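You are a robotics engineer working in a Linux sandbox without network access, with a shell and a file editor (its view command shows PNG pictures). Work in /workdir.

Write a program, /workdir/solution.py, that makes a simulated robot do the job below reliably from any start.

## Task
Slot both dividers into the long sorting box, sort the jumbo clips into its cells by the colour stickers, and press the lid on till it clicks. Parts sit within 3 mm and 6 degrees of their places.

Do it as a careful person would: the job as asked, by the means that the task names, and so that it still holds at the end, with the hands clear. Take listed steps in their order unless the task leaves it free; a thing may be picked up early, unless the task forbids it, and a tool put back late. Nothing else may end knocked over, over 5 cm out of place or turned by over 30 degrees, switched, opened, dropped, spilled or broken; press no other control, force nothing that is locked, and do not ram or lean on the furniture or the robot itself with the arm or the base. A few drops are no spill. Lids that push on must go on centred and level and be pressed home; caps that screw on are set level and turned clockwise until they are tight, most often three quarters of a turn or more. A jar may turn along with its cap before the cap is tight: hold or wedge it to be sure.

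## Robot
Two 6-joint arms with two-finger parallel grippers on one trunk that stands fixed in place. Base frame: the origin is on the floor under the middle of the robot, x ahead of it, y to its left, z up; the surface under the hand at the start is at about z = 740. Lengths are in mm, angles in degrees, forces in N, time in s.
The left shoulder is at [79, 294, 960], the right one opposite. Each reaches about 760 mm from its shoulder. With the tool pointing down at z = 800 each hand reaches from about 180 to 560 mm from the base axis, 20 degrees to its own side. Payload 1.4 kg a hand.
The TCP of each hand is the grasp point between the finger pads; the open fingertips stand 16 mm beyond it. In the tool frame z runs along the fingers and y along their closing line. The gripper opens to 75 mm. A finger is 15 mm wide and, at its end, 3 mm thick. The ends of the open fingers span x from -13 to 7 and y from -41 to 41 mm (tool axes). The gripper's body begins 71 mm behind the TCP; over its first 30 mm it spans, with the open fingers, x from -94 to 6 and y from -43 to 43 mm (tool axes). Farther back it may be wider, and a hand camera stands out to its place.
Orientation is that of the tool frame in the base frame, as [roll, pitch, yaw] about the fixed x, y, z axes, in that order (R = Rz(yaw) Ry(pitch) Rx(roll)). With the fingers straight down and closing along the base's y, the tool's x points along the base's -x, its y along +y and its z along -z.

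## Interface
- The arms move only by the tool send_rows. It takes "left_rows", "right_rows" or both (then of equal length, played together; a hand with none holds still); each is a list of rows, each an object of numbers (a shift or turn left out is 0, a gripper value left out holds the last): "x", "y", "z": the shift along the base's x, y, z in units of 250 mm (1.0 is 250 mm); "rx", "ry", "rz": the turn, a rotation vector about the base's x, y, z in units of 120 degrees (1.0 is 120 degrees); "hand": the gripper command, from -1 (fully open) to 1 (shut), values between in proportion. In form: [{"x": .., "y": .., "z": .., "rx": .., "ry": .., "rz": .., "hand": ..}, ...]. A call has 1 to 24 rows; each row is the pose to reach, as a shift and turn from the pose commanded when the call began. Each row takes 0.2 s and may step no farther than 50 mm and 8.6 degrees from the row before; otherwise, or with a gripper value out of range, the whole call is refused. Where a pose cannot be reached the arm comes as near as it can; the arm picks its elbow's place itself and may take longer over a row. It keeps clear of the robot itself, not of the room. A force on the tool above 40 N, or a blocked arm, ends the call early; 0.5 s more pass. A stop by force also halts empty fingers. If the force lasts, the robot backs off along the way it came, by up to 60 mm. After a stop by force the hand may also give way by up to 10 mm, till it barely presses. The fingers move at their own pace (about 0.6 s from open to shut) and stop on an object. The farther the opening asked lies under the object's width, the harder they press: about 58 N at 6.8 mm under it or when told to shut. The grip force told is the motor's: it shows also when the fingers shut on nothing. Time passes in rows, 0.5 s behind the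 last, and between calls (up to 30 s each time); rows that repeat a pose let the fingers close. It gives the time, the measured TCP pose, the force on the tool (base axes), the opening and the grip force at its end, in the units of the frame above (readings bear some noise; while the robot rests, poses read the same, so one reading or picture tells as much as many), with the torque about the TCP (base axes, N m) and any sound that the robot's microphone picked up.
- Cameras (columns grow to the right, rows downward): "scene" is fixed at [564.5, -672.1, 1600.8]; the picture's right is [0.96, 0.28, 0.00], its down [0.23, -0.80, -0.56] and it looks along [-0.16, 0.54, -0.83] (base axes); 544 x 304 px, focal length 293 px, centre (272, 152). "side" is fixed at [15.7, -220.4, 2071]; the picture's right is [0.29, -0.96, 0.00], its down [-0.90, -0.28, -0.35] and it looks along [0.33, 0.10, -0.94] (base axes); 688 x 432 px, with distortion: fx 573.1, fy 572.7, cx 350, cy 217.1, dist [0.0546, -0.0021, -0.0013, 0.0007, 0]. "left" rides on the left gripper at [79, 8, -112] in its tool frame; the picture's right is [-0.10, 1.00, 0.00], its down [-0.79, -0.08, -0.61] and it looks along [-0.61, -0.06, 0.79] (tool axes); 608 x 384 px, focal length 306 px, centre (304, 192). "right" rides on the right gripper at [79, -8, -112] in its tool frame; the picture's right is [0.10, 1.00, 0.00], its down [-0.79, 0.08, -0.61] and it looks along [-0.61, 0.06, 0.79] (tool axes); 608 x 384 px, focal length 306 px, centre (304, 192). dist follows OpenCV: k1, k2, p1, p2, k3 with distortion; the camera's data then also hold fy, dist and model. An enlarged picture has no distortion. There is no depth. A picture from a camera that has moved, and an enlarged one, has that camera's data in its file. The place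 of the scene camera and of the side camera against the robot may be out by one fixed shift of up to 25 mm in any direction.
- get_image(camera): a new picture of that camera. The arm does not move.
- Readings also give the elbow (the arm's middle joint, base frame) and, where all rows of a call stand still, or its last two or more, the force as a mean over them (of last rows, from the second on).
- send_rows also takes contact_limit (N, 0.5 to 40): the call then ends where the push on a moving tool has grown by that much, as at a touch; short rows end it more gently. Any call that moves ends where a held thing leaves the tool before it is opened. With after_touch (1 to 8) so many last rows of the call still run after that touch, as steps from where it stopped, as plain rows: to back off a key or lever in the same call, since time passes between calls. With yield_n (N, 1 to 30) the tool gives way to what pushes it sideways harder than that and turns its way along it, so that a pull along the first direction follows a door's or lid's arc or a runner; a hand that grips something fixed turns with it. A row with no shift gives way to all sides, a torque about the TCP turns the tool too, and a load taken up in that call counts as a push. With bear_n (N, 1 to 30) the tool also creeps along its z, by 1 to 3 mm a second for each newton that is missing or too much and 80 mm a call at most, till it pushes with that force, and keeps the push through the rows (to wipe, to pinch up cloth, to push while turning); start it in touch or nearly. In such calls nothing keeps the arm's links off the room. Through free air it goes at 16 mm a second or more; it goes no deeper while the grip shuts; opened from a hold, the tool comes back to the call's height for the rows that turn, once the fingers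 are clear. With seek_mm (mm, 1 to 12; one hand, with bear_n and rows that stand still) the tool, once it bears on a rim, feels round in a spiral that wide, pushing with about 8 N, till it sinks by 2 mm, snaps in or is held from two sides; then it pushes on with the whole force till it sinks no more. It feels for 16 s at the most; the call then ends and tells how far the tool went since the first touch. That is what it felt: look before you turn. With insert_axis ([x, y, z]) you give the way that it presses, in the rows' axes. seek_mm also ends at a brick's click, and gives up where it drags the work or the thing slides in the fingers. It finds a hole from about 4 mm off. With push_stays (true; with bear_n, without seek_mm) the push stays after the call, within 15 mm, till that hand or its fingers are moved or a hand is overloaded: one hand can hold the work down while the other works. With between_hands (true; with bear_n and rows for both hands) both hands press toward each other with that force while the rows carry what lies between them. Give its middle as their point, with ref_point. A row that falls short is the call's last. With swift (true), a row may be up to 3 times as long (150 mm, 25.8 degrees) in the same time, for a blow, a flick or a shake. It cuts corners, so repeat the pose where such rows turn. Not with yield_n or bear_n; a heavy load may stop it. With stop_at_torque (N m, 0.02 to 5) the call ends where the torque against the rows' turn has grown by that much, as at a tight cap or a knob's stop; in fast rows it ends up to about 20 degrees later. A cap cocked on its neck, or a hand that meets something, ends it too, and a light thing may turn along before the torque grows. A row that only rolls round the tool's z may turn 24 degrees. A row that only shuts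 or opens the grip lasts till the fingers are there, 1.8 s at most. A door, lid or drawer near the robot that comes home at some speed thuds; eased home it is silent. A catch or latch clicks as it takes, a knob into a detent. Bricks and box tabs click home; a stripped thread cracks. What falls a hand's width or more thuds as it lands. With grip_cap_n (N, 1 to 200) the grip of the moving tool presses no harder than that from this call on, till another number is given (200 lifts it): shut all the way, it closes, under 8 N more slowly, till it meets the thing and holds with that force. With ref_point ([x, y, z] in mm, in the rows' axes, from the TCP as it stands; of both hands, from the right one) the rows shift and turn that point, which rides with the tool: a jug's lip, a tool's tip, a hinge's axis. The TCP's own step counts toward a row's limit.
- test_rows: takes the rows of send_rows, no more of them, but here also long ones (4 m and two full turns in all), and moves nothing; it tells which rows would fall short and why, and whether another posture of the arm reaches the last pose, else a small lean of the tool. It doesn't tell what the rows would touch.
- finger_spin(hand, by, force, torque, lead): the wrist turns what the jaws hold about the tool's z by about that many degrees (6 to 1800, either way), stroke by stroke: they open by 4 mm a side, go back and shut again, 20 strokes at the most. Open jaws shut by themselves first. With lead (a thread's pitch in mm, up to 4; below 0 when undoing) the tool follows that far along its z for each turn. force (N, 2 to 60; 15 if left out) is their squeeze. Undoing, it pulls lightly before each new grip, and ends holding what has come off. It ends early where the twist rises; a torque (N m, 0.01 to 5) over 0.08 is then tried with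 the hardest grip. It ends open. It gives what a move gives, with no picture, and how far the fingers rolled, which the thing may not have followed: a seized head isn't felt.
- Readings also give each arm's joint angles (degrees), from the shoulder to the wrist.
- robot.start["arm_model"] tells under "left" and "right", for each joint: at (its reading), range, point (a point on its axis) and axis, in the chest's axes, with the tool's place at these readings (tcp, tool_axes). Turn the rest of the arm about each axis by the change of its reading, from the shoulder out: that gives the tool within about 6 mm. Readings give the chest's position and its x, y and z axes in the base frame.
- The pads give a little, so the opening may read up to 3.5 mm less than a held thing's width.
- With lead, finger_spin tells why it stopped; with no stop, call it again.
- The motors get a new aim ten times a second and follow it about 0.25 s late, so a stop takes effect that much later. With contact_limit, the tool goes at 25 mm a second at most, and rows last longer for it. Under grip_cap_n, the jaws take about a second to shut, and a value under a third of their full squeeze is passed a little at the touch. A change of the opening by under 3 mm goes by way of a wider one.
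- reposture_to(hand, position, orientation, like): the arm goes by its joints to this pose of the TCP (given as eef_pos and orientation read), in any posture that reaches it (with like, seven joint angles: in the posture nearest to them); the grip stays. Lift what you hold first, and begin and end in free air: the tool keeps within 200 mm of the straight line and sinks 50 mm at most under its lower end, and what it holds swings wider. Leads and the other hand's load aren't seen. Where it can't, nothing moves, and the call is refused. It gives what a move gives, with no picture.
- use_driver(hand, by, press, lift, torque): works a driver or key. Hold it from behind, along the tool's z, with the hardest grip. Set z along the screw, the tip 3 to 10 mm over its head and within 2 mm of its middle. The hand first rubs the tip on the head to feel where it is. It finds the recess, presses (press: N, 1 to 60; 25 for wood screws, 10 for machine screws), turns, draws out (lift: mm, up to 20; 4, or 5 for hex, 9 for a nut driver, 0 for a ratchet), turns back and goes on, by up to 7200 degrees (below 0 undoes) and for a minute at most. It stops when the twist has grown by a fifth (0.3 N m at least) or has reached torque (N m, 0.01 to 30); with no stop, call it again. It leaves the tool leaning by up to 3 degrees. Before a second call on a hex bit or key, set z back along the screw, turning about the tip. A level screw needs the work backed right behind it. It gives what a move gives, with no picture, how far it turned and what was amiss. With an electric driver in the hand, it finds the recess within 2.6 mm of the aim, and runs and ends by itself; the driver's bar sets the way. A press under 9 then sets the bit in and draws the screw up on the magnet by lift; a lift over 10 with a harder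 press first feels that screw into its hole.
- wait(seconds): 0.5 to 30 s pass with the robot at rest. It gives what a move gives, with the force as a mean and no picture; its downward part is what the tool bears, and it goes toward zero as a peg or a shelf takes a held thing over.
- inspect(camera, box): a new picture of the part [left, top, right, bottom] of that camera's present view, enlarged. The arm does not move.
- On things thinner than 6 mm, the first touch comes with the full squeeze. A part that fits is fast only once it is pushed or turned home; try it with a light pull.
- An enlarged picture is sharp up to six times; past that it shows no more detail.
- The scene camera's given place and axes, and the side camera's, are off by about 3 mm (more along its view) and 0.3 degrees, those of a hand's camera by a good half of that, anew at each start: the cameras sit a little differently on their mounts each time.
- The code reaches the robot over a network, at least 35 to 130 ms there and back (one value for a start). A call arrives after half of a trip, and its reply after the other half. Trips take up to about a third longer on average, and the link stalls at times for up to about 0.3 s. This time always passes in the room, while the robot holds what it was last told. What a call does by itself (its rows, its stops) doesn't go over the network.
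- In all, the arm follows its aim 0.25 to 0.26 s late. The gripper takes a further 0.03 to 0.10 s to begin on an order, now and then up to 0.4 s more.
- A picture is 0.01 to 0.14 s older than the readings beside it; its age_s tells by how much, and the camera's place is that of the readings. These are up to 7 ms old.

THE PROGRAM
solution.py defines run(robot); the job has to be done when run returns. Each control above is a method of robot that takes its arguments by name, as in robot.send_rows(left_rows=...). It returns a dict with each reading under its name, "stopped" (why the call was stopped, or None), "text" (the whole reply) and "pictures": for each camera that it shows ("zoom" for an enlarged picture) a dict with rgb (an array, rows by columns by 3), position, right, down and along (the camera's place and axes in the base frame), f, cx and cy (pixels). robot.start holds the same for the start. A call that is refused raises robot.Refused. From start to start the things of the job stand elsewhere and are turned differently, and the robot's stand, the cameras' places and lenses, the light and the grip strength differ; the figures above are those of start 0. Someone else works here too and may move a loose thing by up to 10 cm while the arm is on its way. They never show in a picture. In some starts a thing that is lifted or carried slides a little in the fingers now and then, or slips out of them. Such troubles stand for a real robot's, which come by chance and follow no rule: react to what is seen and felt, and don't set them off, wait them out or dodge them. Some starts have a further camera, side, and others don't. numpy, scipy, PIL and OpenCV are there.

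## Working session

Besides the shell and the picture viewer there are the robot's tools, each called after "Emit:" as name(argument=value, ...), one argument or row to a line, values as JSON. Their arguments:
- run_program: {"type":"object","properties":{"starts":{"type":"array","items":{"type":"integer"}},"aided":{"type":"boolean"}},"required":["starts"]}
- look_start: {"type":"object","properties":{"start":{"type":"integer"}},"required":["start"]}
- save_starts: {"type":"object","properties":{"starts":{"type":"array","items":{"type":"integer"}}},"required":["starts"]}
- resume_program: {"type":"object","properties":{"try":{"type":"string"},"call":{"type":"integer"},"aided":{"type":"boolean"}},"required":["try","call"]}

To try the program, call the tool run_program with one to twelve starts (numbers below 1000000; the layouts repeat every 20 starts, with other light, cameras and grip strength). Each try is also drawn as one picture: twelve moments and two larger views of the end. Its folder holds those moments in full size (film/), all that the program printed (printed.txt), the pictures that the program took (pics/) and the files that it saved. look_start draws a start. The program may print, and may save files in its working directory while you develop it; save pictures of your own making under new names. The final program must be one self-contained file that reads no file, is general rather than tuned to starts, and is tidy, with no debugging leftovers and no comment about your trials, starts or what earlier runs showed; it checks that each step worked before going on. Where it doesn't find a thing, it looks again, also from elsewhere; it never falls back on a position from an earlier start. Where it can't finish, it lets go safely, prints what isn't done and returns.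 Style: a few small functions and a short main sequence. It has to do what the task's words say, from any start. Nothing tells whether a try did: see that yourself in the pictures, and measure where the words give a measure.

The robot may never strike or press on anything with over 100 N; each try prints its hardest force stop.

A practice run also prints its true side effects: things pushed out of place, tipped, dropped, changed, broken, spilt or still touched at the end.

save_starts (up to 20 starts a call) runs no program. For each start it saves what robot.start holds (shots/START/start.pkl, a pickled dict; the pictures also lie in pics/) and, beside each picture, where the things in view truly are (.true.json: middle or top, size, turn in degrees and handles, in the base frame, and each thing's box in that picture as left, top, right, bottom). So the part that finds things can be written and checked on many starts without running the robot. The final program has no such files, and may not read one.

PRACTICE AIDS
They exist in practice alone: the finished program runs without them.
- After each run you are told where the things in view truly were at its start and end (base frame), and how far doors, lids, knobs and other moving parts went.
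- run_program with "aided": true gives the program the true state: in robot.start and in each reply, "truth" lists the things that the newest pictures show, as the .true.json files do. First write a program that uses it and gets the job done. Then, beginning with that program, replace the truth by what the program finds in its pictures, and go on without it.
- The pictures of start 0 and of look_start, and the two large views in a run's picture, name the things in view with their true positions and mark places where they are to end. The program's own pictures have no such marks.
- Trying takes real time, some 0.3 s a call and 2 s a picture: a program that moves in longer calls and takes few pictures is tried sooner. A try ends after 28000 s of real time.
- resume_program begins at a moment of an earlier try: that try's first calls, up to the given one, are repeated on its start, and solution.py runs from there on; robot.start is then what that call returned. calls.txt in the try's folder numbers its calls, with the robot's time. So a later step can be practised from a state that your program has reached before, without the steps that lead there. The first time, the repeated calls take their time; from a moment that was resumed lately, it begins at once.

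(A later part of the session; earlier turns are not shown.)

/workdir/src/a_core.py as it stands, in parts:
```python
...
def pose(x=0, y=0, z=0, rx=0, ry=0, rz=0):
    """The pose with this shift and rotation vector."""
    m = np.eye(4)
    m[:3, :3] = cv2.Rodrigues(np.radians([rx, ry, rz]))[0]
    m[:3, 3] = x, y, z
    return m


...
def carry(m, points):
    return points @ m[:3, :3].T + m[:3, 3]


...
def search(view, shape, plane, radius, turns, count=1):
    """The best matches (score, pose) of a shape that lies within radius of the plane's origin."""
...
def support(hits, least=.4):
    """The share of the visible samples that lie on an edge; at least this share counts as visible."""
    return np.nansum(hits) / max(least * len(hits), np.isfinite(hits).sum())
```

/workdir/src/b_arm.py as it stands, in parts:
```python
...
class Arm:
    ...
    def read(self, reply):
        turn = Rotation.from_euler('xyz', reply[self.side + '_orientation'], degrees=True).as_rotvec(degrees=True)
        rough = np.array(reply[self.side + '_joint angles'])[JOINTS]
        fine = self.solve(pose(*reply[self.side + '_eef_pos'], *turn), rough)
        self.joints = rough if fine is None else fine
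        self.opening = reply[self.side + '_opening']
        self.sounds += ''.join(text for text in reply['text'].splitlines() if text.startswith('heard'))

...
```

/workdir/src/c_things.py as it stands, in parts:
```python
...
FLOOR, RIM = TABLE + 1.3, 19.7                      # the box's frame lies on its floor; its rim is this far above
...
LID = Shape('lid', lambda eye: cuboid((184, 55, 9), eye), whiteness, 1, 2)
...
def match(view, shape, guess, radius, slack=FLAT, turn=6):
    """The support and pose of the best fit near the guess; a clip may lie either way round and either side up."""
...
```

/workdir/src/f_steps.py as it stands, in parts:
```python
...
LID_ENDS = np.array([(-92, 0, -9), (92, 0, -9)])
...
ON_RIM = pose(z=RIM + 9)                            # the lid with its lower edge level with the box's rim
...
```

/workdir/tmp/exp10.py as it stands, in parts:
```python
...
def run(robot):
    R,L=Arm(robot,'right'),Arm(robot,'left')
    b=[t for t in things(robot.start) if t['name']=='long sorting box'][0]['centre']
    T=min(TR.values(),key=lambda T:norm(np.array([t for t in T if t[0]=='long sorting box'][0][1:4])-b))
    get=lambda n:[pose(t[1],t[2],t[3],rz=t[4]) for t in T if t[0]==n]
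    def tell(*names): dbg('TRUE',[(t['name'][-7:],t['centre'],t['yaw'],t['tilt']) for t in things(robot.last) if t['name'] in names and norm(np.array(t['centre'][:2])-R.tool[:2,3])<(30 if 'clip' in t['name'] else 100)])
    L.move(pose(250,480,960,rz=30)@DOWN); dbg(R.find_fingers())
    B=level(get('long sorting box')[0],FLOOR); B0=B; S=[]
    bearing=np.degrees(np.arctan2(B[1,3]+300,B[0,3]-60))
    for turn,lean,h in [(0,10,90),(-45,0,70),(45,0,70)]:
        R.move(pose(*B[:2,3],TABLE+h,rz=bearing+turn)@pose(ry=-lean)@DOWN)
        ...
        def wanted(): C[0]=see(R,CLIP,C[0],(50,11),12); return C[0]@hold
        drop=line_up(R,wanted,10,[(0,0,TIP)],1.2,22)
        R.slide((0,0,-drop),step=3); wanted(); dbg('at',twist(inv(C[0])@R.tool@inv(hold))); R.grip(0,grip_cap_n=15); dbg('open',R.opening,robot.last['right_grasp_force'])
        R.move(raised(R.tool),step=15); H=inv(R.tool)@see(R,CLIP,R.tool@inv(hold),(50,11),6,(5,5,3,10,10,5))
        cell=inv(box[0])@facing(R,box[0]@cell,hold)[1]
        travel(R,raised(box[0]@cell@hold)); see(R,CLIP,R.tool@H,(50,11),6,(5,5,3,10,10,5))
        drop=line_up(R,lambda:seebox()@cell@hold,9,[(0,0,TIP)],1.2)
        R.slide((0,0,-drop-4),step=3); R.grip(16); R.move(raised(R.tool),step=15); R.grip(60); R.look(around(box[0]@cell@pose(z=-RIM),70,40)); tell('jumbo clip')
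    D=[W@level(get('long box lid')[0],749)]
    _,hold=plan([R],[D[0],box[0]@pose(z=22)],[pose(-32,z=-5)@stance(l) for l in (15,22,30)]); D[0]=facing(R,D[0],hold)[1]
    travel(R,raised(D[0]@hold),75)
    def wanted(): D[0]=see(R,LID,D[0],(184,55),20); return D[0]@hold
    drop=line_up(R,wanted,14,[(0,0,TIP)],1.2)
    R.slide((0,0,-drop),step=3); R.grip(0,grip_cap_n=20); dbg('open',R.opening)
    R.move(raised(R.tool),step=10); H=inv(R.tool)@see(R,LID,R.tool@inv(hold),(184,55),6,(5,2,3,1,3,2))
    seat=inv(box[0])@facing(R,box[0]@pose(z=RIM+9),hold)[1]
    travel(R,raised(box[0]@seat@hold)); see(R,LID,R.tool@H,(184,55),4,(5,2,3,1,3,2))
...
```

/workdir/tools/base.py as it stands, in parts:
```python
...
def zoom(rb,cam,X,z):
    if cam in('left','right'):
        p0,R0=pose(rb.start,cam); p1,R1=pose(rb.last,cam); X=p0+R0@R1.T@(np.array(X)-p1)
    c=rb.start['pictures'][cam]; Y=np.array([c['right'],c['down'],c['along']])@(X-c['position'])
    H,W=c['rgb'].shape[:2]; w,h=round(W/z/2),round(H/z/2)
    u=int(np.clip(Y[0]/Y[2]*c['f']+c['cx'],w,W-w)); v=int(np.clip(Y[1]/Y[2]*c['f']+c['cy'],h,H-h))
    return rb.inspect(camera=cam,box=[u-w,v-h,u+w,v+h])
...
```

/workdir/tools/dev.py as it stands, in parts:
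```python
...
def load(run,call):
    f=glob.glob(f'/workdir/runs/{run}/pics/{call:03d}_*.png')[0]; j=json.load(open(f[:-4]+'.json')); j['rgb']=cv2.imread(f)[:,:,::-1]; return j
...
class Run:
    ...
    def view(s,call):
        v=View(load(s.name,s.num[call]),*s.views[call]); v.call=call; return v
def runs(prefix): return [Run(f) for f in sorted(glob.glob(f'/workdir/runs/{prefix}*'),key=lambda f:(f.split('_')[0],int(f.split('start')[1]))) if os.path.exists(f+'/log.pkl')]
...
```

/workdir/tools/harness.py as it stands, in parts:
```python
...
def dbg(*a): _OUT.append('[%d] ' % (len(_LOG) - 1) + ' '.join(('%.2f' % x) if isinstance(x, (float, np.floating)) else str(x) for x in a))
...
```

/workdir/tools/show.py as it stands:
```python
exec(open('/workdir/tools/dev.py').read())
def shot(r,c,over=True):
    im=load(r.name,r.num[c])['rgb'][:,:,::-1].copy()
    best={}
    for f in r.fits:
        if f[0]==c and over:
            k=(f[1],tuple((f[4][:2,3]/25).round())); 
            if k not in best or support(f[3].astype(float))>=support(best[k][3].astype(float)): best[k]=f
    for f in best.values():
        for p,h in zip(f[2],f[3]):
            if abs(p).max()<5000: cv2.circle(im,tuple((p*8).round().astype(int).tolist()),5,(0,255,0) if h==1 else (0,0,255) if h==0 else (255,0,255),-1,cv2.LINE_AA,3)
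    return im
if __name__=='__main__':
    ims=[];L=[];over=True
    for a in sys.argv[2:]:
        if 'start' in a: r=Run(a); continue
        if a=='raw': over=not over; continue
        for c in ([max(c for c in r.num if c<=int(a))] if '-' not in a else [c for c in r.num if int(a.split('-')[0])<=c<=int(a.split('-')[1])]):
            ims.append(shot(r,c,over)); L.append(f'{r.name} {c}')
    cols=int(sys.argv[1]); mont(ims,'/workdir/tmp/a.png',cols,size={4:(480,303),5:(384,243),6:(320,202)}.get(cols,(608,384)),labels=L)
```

```bash
cd /workdir
python - <<'E'
import glob,re,collections
V=collections.defaultdict(list)
for f in sorted(glob.glob('/workdir/runs/017*/dbg.txt')):
    for l in open(f):
        if 'PICK' in l:
            p=l.split(); s,o,fo,t,o2,f2,hz,tilt,z=map(float,p[3:]); V[p[2]].append('%s:s%.0f o%.1f f%d/%d t%d%s'%(f.split('start')[1][:3].strip('/')[-2:],s,o,fo,f2,tilt,'' if z>760 else ' LOST'))
        elif 'TROUBLE' in l or 'Error' in l: print(f[-14:-8],l[:90].strip())
for k,v in V.items(): print(k,len(v),' | '.join(v))
E
```

```text
art102 [128] TROUBLE the clip is not where it was
art102 [191] TROUBLE the clip is not where it was
art102 [210] TROUBLE the clip is not where it was
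art102 [255] TROUBLE the clip is not where it was
art102 [274] TROUBLE the clip is not where it was
art102 [317] TROUBLE the clip is not where it was
art102 [320] TROUBLE the clip is not where it was
art102 [386] TROUBLE the clip is not where it was
art102 [389] TROUBLE the clip is not where it was
art102 [406] TROUBLE the clip is not where it was
art102 [433] TROUBLE the clip is not where it was
art102 [436] TROUBLE the clip is not where it was
art102 [451] TROUBLE the clip is not where it was
art105 [121] TROUBLE the clip is not where it was
art105 [242] TROUBLE the clip is not where it was
art105 [245] TROUBLE the clip is not where it was
art105 [274] TROUBLE the clip is not where it was
art105 [315] TROUBLE the clip is not where it was
art105 [332] TROUBLE the clip is not where it was
art105 [375] TROUBLE the clip is not where it was
art105 [404] TROUBLE the clip is not where it was
art105 [421] TROUBLE the clip is not where it was
art105 [424] TROUBLE the clip is not where it was
art105 [427] TROUBLE the clip is not where it was
art105 [446] TROUBLE the clip is not where it was
art105 [463] TROUBLE the clip is not where it was
art105 [466] TROUBLE the clip is not where it was
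art108 [172] TROUBLE the clip is not where it was
art108 [257] TROUBLE the clip is not where it was
art108 [260] TROUBLE the clip is not where it was
art108 [341] TROUBLE the clip is not where it was
art108 [344] TROUBLE the clip is not where it was
art108 [399] TROUBLE the clip is not where it was
art108 [402] TROUBLE the clip is not where it was
art108 [405] TROUBLE the clip is not where it was
art108 [408] TROUBLE the clip is not where it was
art108 [411] TROUBLE the clip is not where it was
art108 [414] TROUBLE the clip is not where it was
art108 [417] TROUBLE the clip is not where it was
art108 [420] TROUBLE the clip is not where it was
art108 [423] TROUBLE the clip is not where it was
art108 [426] TROUBLE the clip is not where it was
art108 [429] TROUBLE the clip is not where it was
art108 [432] TROUBLE the clip is not where it was
art108 [435] TROUBLE the clip is not where it was
art108 [438] TROUBLE the clip is not where it was
art108 [441] TROUBLE the clip is not where it was
art108 [444] TROUBLE the clip is not where it was
art108 [447] TROUBLE the clip is not where it was
art108 [450] TROUBLE the clip is not where it was
tart12 [192] TROUBLE the clip is not where it was
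tart12 [209] TROUBLE the clip is not where it was
tart12 [238] TROUBLE the clip is not where it was
tart12 [244] TROUBLE the clip is not where it was
s20c5 11 02:s2 o9.5 f23/23 t9 LOST | 02:s3 o10.0 f21/21 t2 LOST | 02:s2 o10.0 f21/21 t169 LOST | 02:s5 o10.5 f6/6 t6 LOST | 05:s4 o10.4 f4/4 t15 LOST | 05:s4 o10.6 f6/7 t1 LOST | 05:s4 o10.8 f3/2 t19 LOST | 08:s2 o10.3 f26/25 t3 LOST | 08:s3 o10.1 f26/25 t3 | 12:s4 o10.3 f6/6 t15 LOST | 12:s3 o10.0 f23/23 t1 LOST
s20c7 12 02:s2 o9.8 f39/6 t7 LOST | 02:s3 o9.7 f24/24 t14 | 02:s3 o10.3 f5/6 t174 LOST | 05:s4 o10.5 f6/5 t7 LOST | 05:s4 o10.4 f7/6 t9 LOST | 05:s6 o10.5 f6/5 t2 LOST | 05:s3 o9.5 f25/25 t8 LOST | 08:s3 o10.0 f19/19 t2 LOST | 08:s6 o9.9 f26/25 t5 LOST | 08:s2 o10.5 f7/7 t2 LOST | 12:s4 o9.9 f23/22 t5 LOST | 12:s3 o10.6 f6/5 t1 LOST
s30deep 18 02:s5 o6.0 f0/0 t90 LOST | 02:s6 o10.1 f24/24 t1 LOST | 02:s4 o9.9 f24/23 t1 LOST | 02:s5 o9.9 f20/20 t1 LOST | 05:s5 o10.1 f20/20 t1 | 05:s7 o10.0 f23/22 t5 LOST | 05:s7 o9.9 f21/21 t1 LOST | 05:s9 o10.2 f19/19 t4 LOST | 05:s9 o9.9 f23/23 t1 LOST | 05:s4 o11.7 f0/0 t90 LOST | 08:s4 o10.0 f26/27 t5 LOST | 08:s8 o6.1 f0/0 t90 LOST | 08:s5 o9.9 f22/21 t1 LOST | 08:s9 o9.7 f23/24 t1 LOST | 08:s4 o9.7 f23/24 t2 LOST | 12:s7 o9.8 f23/24 t2 LOST | 12:s7 o9.9 f24/24 t10 LOST | 12:s5 o10.0 f22/22 t2 LOST
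e20c15 13 02:s6 o50.8 f0/0 t0 LOST | 02:s6 o47.3 f0/0 t0 LOST | 02:s6 o45.9 f0/0 t0 LOST | 02:s3 o49.0 f9/14 t1 LOST | 02:s-0 o48.7 f11/10 t1 LOST | 05:s7 o44.9 f0/0 t0 LOST | 05:s7 o46.4 f0/0 t0 LOST | 05:s7 o48.7 f10/10 t1 LOST | 05:s7 o46.5 f0/0 t30 LOST | 05:s7 o45.5 f0/0 t64 LOST | 05:s1 o48.8 f14/15 t177 LOST | 08:s6 o46.8 f0/0 t0 LOST | 12:s5 o49.2 f12/12 t3 LOST
e0c7 15 02:s6 o49.1 f11/11 t3 LOST | 02:s5 o48.9 f9/9 t2 LOST | 02:s4 o49.0 f9/9 t1 LOST | 02:s5 o49.0 f9/9 t1 LOST | 02:s5 o49.1 f7/7 t3 LOST | 02:s5 o48.9 f11/12 t2 LOST | 05:s5 o49.1 f9/9 t2 LOST | 05:s6 o49.0 f11/11 t2 LOST | 05:s5 o49.1 f12/11 t179 | 08:s5 o48.8 f10/10 t2 LOST | 08:s5 o48.9 f12/11 t2 LOST | 08:s1 o49.0 f7/8 t2 LOST | 08:s5 o49.3 f11/11 t3 LOST | 08:s5 o44.1 f0/0 t0 LOST | 12:s5 o45.2 f3/0 t0 LOST
s0 11 02:s5 o9.8 f23/22 t2 LOST | 02:s5 o10.2 f18/19 t3 LOST | 05:s6 o10.1 f22/22 t1 LOST | 05:s5 o7.0 f0/0 t90 LOST | 08:s3 o10.2 f26/26 t1 LOST | 08:s6 o10.1 f24/24 t2 LOST | 08:s6 o9.6 f44/8 t1 LOST | 08:s5 o10.3 f7/8 t12 LOST | 08:s6 o10.7 f4/5 t3 | 08:s6 o10.2 f27/27 t3 LOST | 12:s4 o9.9 f24/25 t18 LOST
```

```bash
cd /workdir && cat > tmp/q.py <<'E'
exec(open('/workdir/tools/dev.py').read())
import re
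rows=[]
for r in runs('017'):
    L=open(f'/workdir/runs/{r.name}/dbg.txt').read().split('\n')
    for i,l in enumerate(L):
        if 'PICK s' in l:
            p=l.split(); s,o,fo,t,o2,f2,hz,tilt,z=map(float,p[3:]); tw=np.array(re.search(r' \[(.*?)\]',L[i-1])[1].split(),float)
            d={'s20c5':3,'s20c7':3,'s30deep':5.5,'s0':5}[p[2]]+hz; miss=np.array(re.search(r' \[(.*?)\]',L[i-2])[1].split(),float)
            rows.append((p[2][:3],round(d,1),s,min(tilt,180-tilt),round(tw[3]),round(tw[4]),round(miss[1],1),L[i-1].split()[3],r.name[-3:]+p[0]))
for x in sorted(rows): print(*x,end=' | ')
E
python tmp/q.py
```

```text
s0 1.5 5.77 2.0 -5 1 -0.5 0.97 108[240] | s0 2.0 5.51 1.0 -10 1 -0.0 0.99 108[282] | s0 2.0 5.57 1.0 -5 2 1.4 0.99 105[179] | s0 2.3 4.57 3.0 -8 1 -0.0 0.94 102[330] | s0 2.6 5.0 12.0 -15 0 0.3 0.98 108[308] | s0 2.6 5.77 3.0 -11 2 -0.0 1.00 108[380] | s0 2.7 6.11 3.0 -12 1 -0.9 1.00 108[354] | s0 2.8 3.2 1.0 -1 0 -1.3 0.97 108[137] | s0 3.2 4.56 2.0 -12 1 -0.4 0.99 102[236] | s0 3.8 4.34 18.0 -19 1 -0.6 0.89 t12[145] | s0 5.3 5.37 90.0 -2 0 0.2 0.40 105[354] | s20 0.5 3.1 2.0 -2 0 -1.1 1.00 108[111] | s20 0.5 3.41 1.0 -3 0 0.3 0.95 t12[233] | s20 0.7 4.27 9.0 4 1 -0.9 0.98 105[237] | s20 0.7 6.3 5.0 -12 4 -0.4 1.00 108[184] | s20 0.8 2.45 3.0 -2 2 0.8 1.00 108[97] | s20 0.8 5.21 6.0 -5 2 -0.3 0.99 102[416] | s20 0.8 5.64 2.0 -9 0 0.7 0.95 105[284] | s20 1.1 1.95 2.0 -2 2 0.1 1.00 108[212] | s20 1.6 2.66 8.0 6 0 0.9 0.97 105[399] | s20 1.6 2.98 1.0 -6 2 0.0 1.00 t12[204] | s20 1.6 3.05 2.0 -4 0 0.0 0.94 102[156] | s20 1.8 4.28 15.0 13 1 -0.7 1.00 t12[187] | s20 2.0 3.51 19.0 16 0 -0.1 0.99 105[327] | s20 2.1 1.74 9.0 9 -1 -0.3 0.93 102[95] | s20 2.1 2.56 6.0 4 -1 0.0 0.97 102[428] | s20 2.1 3.2 3.0 -6 1 -0.3 0.99 108[336] | s20 2.1 4.02 7.0 -10 -1 1.0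 0.95 105[101] | s20 2.2 3.8 5.0 -8 1 0.2 1.00 t12[103] | s20 2.3 1.72 7.0 6 0 0.2 0.98 102[109] | s20 2.4 3.79 1.0 0 -1 0.4 0.92 105[223] | s20 2.9 3.03 14.0 -16 0 0.9 0.98 102[222] | s20 3.1 1.58 11.0 10 -1 0.9 0.97 102[381] | s20 3.5 4.37 15.0 -15 0 -1.1 0.98 105[151] | s30 3.0 4.24 5.0 1 0 0.4 1.00 108[123] | s30 3.1 3.71 1.0 -8 3 -0.2 1.00 102[186] | s30 3.4 4.7 1.0 -9 2 0.8 1.00 108[226] | s30 3.7 3.71 2.0 -6 2 0.0 1.00 108[296] | s30 4.0 4.68 2.0 -7 3 0.4 0.98 t12[221] | s30 4.1 4.57 1.0 -6 0 0.2 0.96 105[115] | s30 4.1 6.95 10.0 -17 -2 1.3 0.91 t12[129] | s30 4.2 7.35 1.0 -14 -4 0.2 0.90 105[195] | s30 4.5 4.88 1.0 -12 -2 -0.9 0.96 102[284] | s30 4.6 7.37 2.0 -13 -3 -1.4 0.82 t12[117] | s30 4.7 5.6 1.0 -16 0 0.4 0.81 102[170] | s30 4.9 9.18 1.0 -15 -1 0.4 0.61 108[270] | s30 5.1 6.6 5.0 -11 -5 0.4 0.88 105[167] | s30 5.2 4.91 90.0 2 -1 1.0 0.45 102[123] | s30 5.4 8.53 1.0 -16 -2 0.0 0.70 105[342] | s30 5.6 7.8 90.0 1 -2 0.2 0.59 108[198] | s30 5.7 8.97 4.0 -5 0 -0.1 0.55 105[298] | s30 5.8 4.25 90.0 1 2 0.6 0.72 105[441] | 
```

```bash
cd /workdir
python - <<'E'
import pickle,glob
for f in sorted(glob.glob('/workdir/runs/*/log.pkl')):
    try: L=pickle.load(open(f,'rb')); L=L[0] if isinstance(L,tuple) else L
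    except Exception as e: continue
    o=[(i,l[-1][s+'_opening'],l[-1][s+'_grasp_force']) for i,l in enumerate(L) if isinstance(l,(tuple,list)) and isinstance(l[-1],dict) for s in('left','right') if l[-1].get(s+'_opening',9)<4]
    if o: print(f.split('/')[-2],o[:6])
E
cat > tmp/q.py <<'E'
exec(open('/workdir/tools/dev.py').read())
for r in runs('017'):
    T=np.array([t['centre'] for l in r.log[:88] for t in l[2].get('truth') or [] if 'clip' in t['name']])
    H=[(norm(T[:,:2]-n[6][:2,3],axis=1).min(),n[2],n[3],n[5],n[6][2,3]) for n in r.notes if n[1]=='hint']; H=np.array(H); t=H[:,0]<20
    print(r.name,'true',t.sum(),'score',np.sort(H[t,1])[[0,-1]],'share',np.sort(H[t,3]),'z',np.sort(H[t,4])[[0,-1]]); print('   false',(~t).sum(),np.sort(H[~t,1])[-3:],np.sort(H[~t,3])[-5:])
    M=[(i,t['centre'][:2]) for i,l in enumerate(r.log) for t in l[2].get('truth') or [] if 'mat' in t['name']]
    print('   mat jumps',[(b[0],np.subtract(b[1],a[1])) for a,b in zip(M,M[1:]) if norm(np.subtract(a[1],b[1]))>2.5])
E
python tmp/q.py
```

```text
003_start9 [(8, 0.1, 37.4)]
010_start12 [(117, 0.0, 36.2), (118, 0.0, 36.9), (120, 0.0, 36.8), (123, 0.0, 36.3), (125, 0.0, 36.7), (127, 0.0, 36.6)]
013_start16 [(197, 0.0, 38.8), (198, 0.0, 38.7), (214, 0.0, 0.0), (215, 0.0, 0.0), (351, 0.6, 0.0), (352, 0.6, 0.0)]
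013_start7 [(191, 0.5, 52.7), (192, 0.5, 52.2)]
017_start12 true 11 score [0.63 0.98] share [0.56 0.99 0.99 0.99 0.99 0.99 1.   1.   1.   1.   1.  ] z [743.66 748.41]
   false 7 [0.62 0.63 0.7 ] [0.45 0.46 0.47 0.5  0.5 ]
   mat jumps []
017_start102 true 10 score [0.81 0.99] share [0.97 0.99 0.99 0.99 1.   1.   1.   1.   1.   1.  ] z [744.41 748.07]
   false 1 [0.59] [0.4]
   mat jumps []
017_start105 true 10 score [0.65 0.98] share [0.86 0.96 0.97 0.99 0.99 0.99 0.99 0.99 1.   1.  ] z [745.57 748.31]
   false 5 [0.59 0.61 0.62] [0.29 0.29 0.37 0.46 0.54]
   mat jumps [(272, array([-7., -8.])), (373, array([-5., -3.])), (457, array([-1., -3.]))]
017_start108 true 11 score [0.59 0.98] share [0.29 0.95 0.99 0.99 0.99 1.   1.   1.   1.   1.   1.  ] z [743.44 748.25]
   false 0 [] []
   mat jumps [(170, array([-6., -4.])), (397, array([4., 2.])), (398, array([ 12., -59.])), (400, array([-3., -2.]))]
```

```bash
cd /workdir && awk '/find lid/{f=1} f' runs/015_start104/dbg.txt | grep -v "see box" | sed 's/  */ /g; s/\[ /[/g; s/\.0\b//g' | cut -c1-120 | awk '/miss/{printf "%s ", substr($0,index($0,"miss")+5,13); next} /see lid/{printf "(%s) ", $4; next} {print "\n"$0}' | grep -v '^$' | head -70
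```

```text
[565] find lid 0.95 [606.93 -387.35 743.85 -0.19 0.03 -0.58]
(0.97) (0.16) 
[569] TROUBLE put_on the lid is not where it was
[572] find lid 0.94 [608.48 -458.94 745.98 0.55 0.78 161.4 ]
[574] find lid 0.99 [609.31 -460.27 746.43 0.37 1.08 161.51]
(0.97) (0.99) [6.97 3.87 6. (1.00) [10.43 -0.3 4 (1.00) [10.8 0.8 3.4 (0.99) [12.59 1.33 1 (0.99) [11.24 1.42 2 (0.99) [9.66 1.05 3. (1.00) [10.17 1.63 3 (1.00) [7.39 0.07 4. (0.99) [10.64 0.29 0 (0.99) [4.86 -0.08 8 (0.99) [5.91 0.73 4. (1.00) [2.72 0.16 8. (0.99) [3.59 0.63 8. (0.97) [3.59 0.14 10 
[604] TROUBLE put_on the hand did not line up
[607] find lid 0.96 [609.51 -457.13 745.96 0.46 0.72 161.61]
[609] find lid 0.99 [609.28 -459.93 746.45 0.4 1.07 161.49]
(0.99) (1.00) [11.7 3.44 11 (0.93) [-0.55 -0.39  
[617] took 54.50 18.00
(0.67) [0.18 -1.2 4. [-0.36 1.25 6 [1.31 -0.56 4 [0.12 0.47 5. 
[632] LID 0.89 [-5.85 -2.27 -7.85 -5.87 -2.07 -10.18]
[632] TRUE [('ing box', [426, -102, 750], 154, 0, [740, 761]), ('box lid', [423, -101, 765], -26, 2, [758, 773])]
(0.64) [-0.89 0.85 7 [0.06 0.13 4. 
[641] LID 0.90 [-2.02 -2.25 -7.82 -2.02 -2.47 -8.14]
[641] TRUE [('ing box', [426, -103, 750], 154, 0, [740, 761]), ('box lid', [422, -101, 767], -27, 2, [759, 775])]
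(0.64) [-0.17 -0.55  
[648] LID 0.96 [3.66 1.49 1.35 3.53 -0.23 -5.27]
[648] TRUE [('ing box', [426, -102, 750], 154, 0, [740, 761]), ('box lid', [422, -101, 765], -27, 2, [757, 773])]
(0.64) [-0.66 -0.7 7 [0.04 -0.28 4 
[657] LID 0.92 [-0.01 2.23 0.43 -0.1 -0.19 -4.78]
[657] TRUE [('ing box', [426, -103, 750], 154, 0, [740, 761]), ('box lid', [425, -103, 765], -27, 1, [758, 772])]
[658] TROUBLE set_lid the lid does not go over the rim
(0.68) [-1.18 0.16 5 [0.16 -0.21 7 [-0.04 -1.76  [1.06 0.35 6. [0.62 0.46 5. [0.01 -0. 6.2 
[677] LID 0.71 [2.3 -1.05 -2.06 2.3 -0.47 -2.07]
[677] TRUE [('ing box', [426, -103, 750], 154, 0, [740, 761]), ('box lid', [434, -106, 765], -26, 1, [760, 770])]
(0.85) [-1.35 0.34 6 [0.33 0.63 6. [0.13 -0.11 6 
[688] LID 0.90 [0.14 -0.31 -2.67 0.13 0.4 -5.08]
[688] TRUE [('ing box', [426, -102, 750], 154, 0, [740, 761]), ('box lid', [426, -102, 763], -26, 0, [758, 768])]
[691] LID 0.89 [-2.34 -0.2 -7.32 -2.34 0.08 -8.06]
[691] TRUE [('ing box', [426, -102, 750], 154, 0, [740, 761]), ('box lid', [426, -102, 759], -26, 0, [755, 764])]
[691] TROUBLE put_on the lid lies askew
(0.96) (0.94) [-1.47 -0.53  (0.86) [-0.44 0.19 1 
[700] took 54.60 17.80
(0.77) [-3.23 0.36 6 [0.62 -0.48 6 [0.4 1.16 5.3 [0.07 -0.23 6 
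[715] LID 0.88 [-0.05 0.13 -5.06 -0.06 0.29 -6.52]
[715] TRUE [('ing box', [424, -103, 750], 154, 0, [740, 761]), ('box lid', [424, -103, 761], -26, 0, [756, 766])]
[718] LID 1.00 [0.4 0.04 -7.18 0.39 0.05 -8.27]
[718] TRUE [('ing box', [424, -103, 750], 154, 0, [740, 761]), ('box lid', [424, -103, 759], -26, 0, [755, 764])]
[-0.99 1.29 7 
[725] SOUND heard: snap
[729] LID 1.00 [0.12 -0.02 -8.45 0.12 0.08 -9.71]
[729] TRUE [('ing box', [425, -103, 750], 154, 0, [740, 761]), ('box lid', [425, -103, 758], -26, 0, [754, 763])]
```

```bash
cd /workdir && rm -f tmp/a.png; awk '/find lid/{f=1} f' runs/015_start104/dbg.txt | grep "see box" | sed 's/  */ /g; s/\[ /[/g; s/see box//' | head -22 | tr '\n' ' '; python tools/show.py 3 015_start104 622 630 632 648 691 718
```

```text
[620]  0.71 [12.58 -1.18 1.16 0.02 0.18 -1.15] 742.46 [622]  0.68 [0.04 -0.02 1.16 0.04 0.16 0.01] 742.46 [624]  0.73 [1.04 0.36 0.68 -0.03 0.04 0.14] 741.98 [626]  0.69 [-0.04 -0.17 0.71 -0.02 0.02 -0.02] 742.01 [628]  0.74 [-0.16 0.04 0.77 0.03 0.08 0.01] 742.07 [630]  0.72 [0.21 0.21 0.85 0.03 0.03 0.03] 742.15 [632]  0.70 [-0.11 0.13 0.71 0. 0.1 -0.06] 742.01 [635]  0.73 [-0.41 0.33 1.28 -0.07 0.04 0.23] 742.58 [637]  0.74 [0.62 0.12 0.48 0.03 0.03 0.1 ] 741.78 [639]  0.71 [-0.04 -0.13 0.75 -0.01 0.02 0.01] 742.05 [641]  0.68 [-0.17 0.06 0.76 0.02 0.07 -0.07] 742.06 [644]  0.72 [-0.21 -0.4 1.33 -0.1 0.08 0. ] 742.63 [646]  0.74 [0.45 0.74 0.59 0.01 0.01 0.07] 741.89 [648]  0.71 [-0.13 -0.61 0.86 0.09 0.07 -0.35] 742.16 [651]  0.70 [-0.6 0.24 1.41 -0.03 0.06 0.17] 742.71 [653]  0.67 [0.54 0.08 0.49 0. 0.06 -0.01] 741.79 [655]  0.68 [0.14 0.16 0.48 0.01 0.07 -0.01] 741.78 [657]  0.67 [-0.04 -0.19 0.48 0.08 0.09 -0.03] 741.78 [661]  0.71 [-0.4 -0.14 0.51 0.06 0.15 -0.05] 741.81 [663]  0.71 [0.02 0.04 0.51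 0.06 0.12 -0. ] 741.81 [665]  0.70 [0.36 0.05 0.48 0.07 0.02 -0.02] 741.78 [667]  0.69 [0.05 0.03 0.46 0.1 0.05 -0. ] 741.76 
```

View /workdir/tmp/a.png

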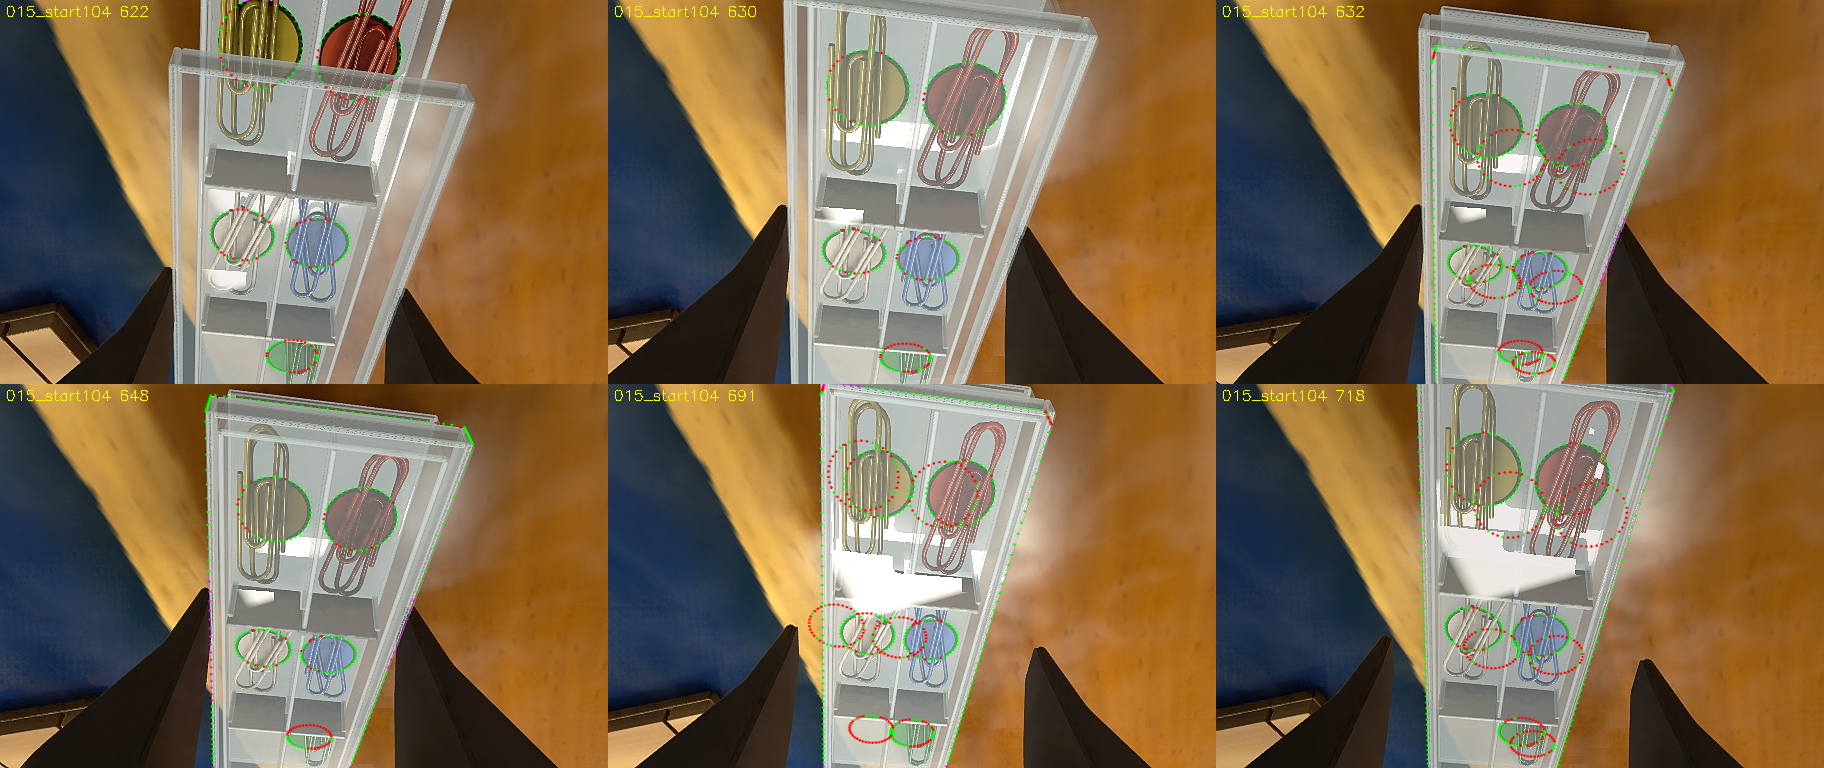

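```bash
cd /workdir
cat > tmp/q.py <<'E'
exec(open('/workdir/tools/dev.py').read())
import re
fe=find_edges; CL=[0]
def find_edges(v,s,o,at,reach): return fe(v,s,o,at,max(reach,CL[0]) if s.name=='lid' else reach)
for r in [Run('015_start104')]+runs('014'):
    for l in open(f'/workdir/runs/{r.name}/dbg.txt'):
        if ' LID ' in l:
            c=int(re.match(r'\[(\d+)',l)[1]); c=max(k for k in r.num if k<=c); v=r.view(c)
            box=max((f for f in r.fits if f[0]==c and f[1]=='box'),key=lambda f:support(f[3].astype(float)))[4]
            T={t['name']:t for t in r.log[c][2]['truth']}; b,t=T['long sorting box'],T['long box lid']
            d=box[:2,:2].T@np.subtract(t['centre'],b['centre'])[:2]
            s=f"{r.name[-3:]} {c} true {d.round(0)} z{t['centre'][2]-765.5:.0f} sp{np.ptp(t['foot_top_z'])-9:.0f}"
            for CL[0] in (0,4):
                sh,lid=max((match(v,LID,box@pose(z=RIM+z),5,(2,2,3,2,2,1)) for z in (2,7)),key=first)
                m=carry(inv(box@ON_RIM)@lid,LID_ENDS)-LID_ENDS; s+=' | %.2f x%.1f y%.1f,%.1f z%.1f,%.1f'%(sh,m[0,0],*m[:,1],*m[:,2])
            print(s)
E
python tmp/q.py | awk 'NR<12 || NR%3==0'
```

```text
104 632 true [3. 0.] z-0 sp6 | 0.89 x-5.9 y-2.3,-2.1 z-7.8,-10.2 | 0.79 x0.1 y1.2,-0.1 z1.6,-4.8
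104 641 true [ 4. -0.] z2 sp7 | 0.90 x-2.0 y-2.2,-2.5 z-7.8,-8.1 | 0.80 x0.4 y1.8,-0.7 z3.3,-3.1
104 648 true [4. 1.] z-0 sp7 | 0.96 x3.7 y1.5,-0.2 z1.3,-5.3 | 0.79 x0.3 y1.5,-0.2 z1.5,-5.2
104 657 true [1. 0.] z-0 sp5 | 0.92 x-0.0 y2.2,-0.2 z0.4,-4.8 | 0.92 x-0.0 y2.2,-0.2 z0.4,-4.8
104 677 true [-9. -1.] z-0 sp1 | 0.71 x2.3 y-1.0,-0.5 z-2.1,-2.1 | 0.71 x2.3 y-1.0,-0.5 z-2.1,-2.1
104 688 true [0. 0.] z-2 sp1 | 0.90 x0.1 y-0.3,0.4 z-2.7,-5.1 | 0.90 x0.1 y-0.3,0.4 z-2.7,-5.1
104 691 true [0. 0.] z-6 sp0 | 0.89 x-2.3 y-0.2,0.1 z-7.3,-8.1 | 0.88 x0.5 y-0.2,0.1 z-7.3,-8.1
104 715 true [0. 0.] z-4 sp1 | 0.88 x-0.1 y0.1,0.3 z-5.1,-6.5 | 0.80 x-3.6 y0.2,0.3 z-4.9,-6.5
104 718 true [0. 0.] z-6 sp0 | 1.00 x0.4 y0.0,0.1 z-7.2,-8.3 | 0.98 x0.4 y0.0,0.1 z-7.2,-8.3
104 729 true [0. 0.] z-8 sp0 | 1.00 x0.1 y-0.0,0.1 z-8.4,-9.7 | 0.97 x0.1 y-0.0,0.1 z-8.5,-9.7
```

```bash
cd /workdir && grep -h "PICK" runs/017_start105/dbg.txt | grep "^\[441\]"; grep -h "PICK" runs/017_start102/dbg.txt | grep " 50.8"; grep -c STOPPED runs/017*/dbg.txt runs/015*/dbg.txt | tr '\n' ' '; grep -h STOPPED runs/015*/dbg.txt | cut -c1-200 | head; python - <<'E'
exec(open('/workdir/tools/dev.py').read())
r=Run('017_start105')
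for c in (438,439,440): 
    l=r.log[c]; print(c,l[2]['t'],{k:v for k,v in l[1].items() if 'rows' not in k},l[1].get('right_rows',[0])[-1],l[2]['text'].split('\n')[0][:150],l[2].get('right_opening'))
r=Run('017_start108')
for c in range(393,401):
    l=r.log[c]; print(c,l[0],l[2].get('right_eef_pos'),l[2].get('right_opening'),[t['centre'] for t in l[2]['truth'] if 'mat' in t['name']])
E
```

```text
[441] PICK s30deep 4.25 11.70 0.00 1.40 7.90 0.00 0.29 90 755.00
[144] PICK e20c15 6.46 50.80 0.70 1.30 47.60 0.10 -0.43 0 751.00
runs/017_start102/dbg.txt:0 runs/017_start105/dbg.txt:0 runs/017_start108/dbg.txt:0 runs/017_start12/dbg.txt:0 runs/015_start100/dbg.txt:1 runs/015_start101/dbg.txt:0 runs/015_start102/dbg.txt:1 runs/015_start103/dbg.txt:1 runs/015_start104/dbg.txt:0 runs/015_start105/dbg.txt:0 runs/015_start106/dbg.txt:0 runs/015_start108/dbg.txt:1 [403] STOPPED stopped in row 1 (left hand): the held thing left the tool; the commanded pose is now the measured one
[402] STOPPED stopped in row 14 (right hand): the arm was blocked (arm near the robot's body); the commanded pose is now the measured one
[270] STOPPED stopped in row 3 (right hand): the held thing left the tool; the commanded pose is now the measured one
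[149] STOPPED stopped in row 3 (right hand): the held thing left the tool; the commanded pose is now the measured one
438 591.9 {} {'x': 0.0, 'y': 0.0, 'z': -0.044715364686455816, 'rx': 5.772566649359923e-18, 'ry': -6.094775359064673e-19, 'rz': -4.1359525633532316e-18} t: 591.9 18.6
439 593.3 {'grip_cap_n': 15} {'x': 0.0, 'y': 0.0, 'z': 0.0, 'rx': 9.512430920136627e-18, 'ry': -2.8515803427586054e-18, 'rz': 7.046970464673244e-18, 'hand': 0.8266666666666667} t: 593.3 11.7
440 594.7 {} {'x': 0.0, 'y': 0.0, 'z': 0.1, 'rx': 3.746966647087338e-18, 'ry': -1.2969557492740883e-18, 'rz': -2.0773634873570302e-18} t: 594.7 7.9
393 send_rows [425.8, 13.3, 770.3] 45.1 [[354.0, -34.0, 745.0]]
394 inspect None None [[354.0, -34.0, 745.0]]
395 send_rows [432.1, 18.3, 764.2] 45.1 [[354.0, -34.0, 745.0]]
396 send_rows [431.9, 19.9, 764.3] 52.6 [[354.0, -35.0, 745.0]]
397 send_rows [434.3, 21.4, 797.5] 52.6 [[358.0, -33.0, 763.0]]
398 send_rows [446.0, -43.8, 789.5] 53.0 [[370.0, -92.0, 759.0]]
399 inspect None None [[370.0, -92.0, 759.0]]
400 send_rows [443.5, -43.7, 803.3] 53.0 [[367.0, -94.0, 772.0]]
```

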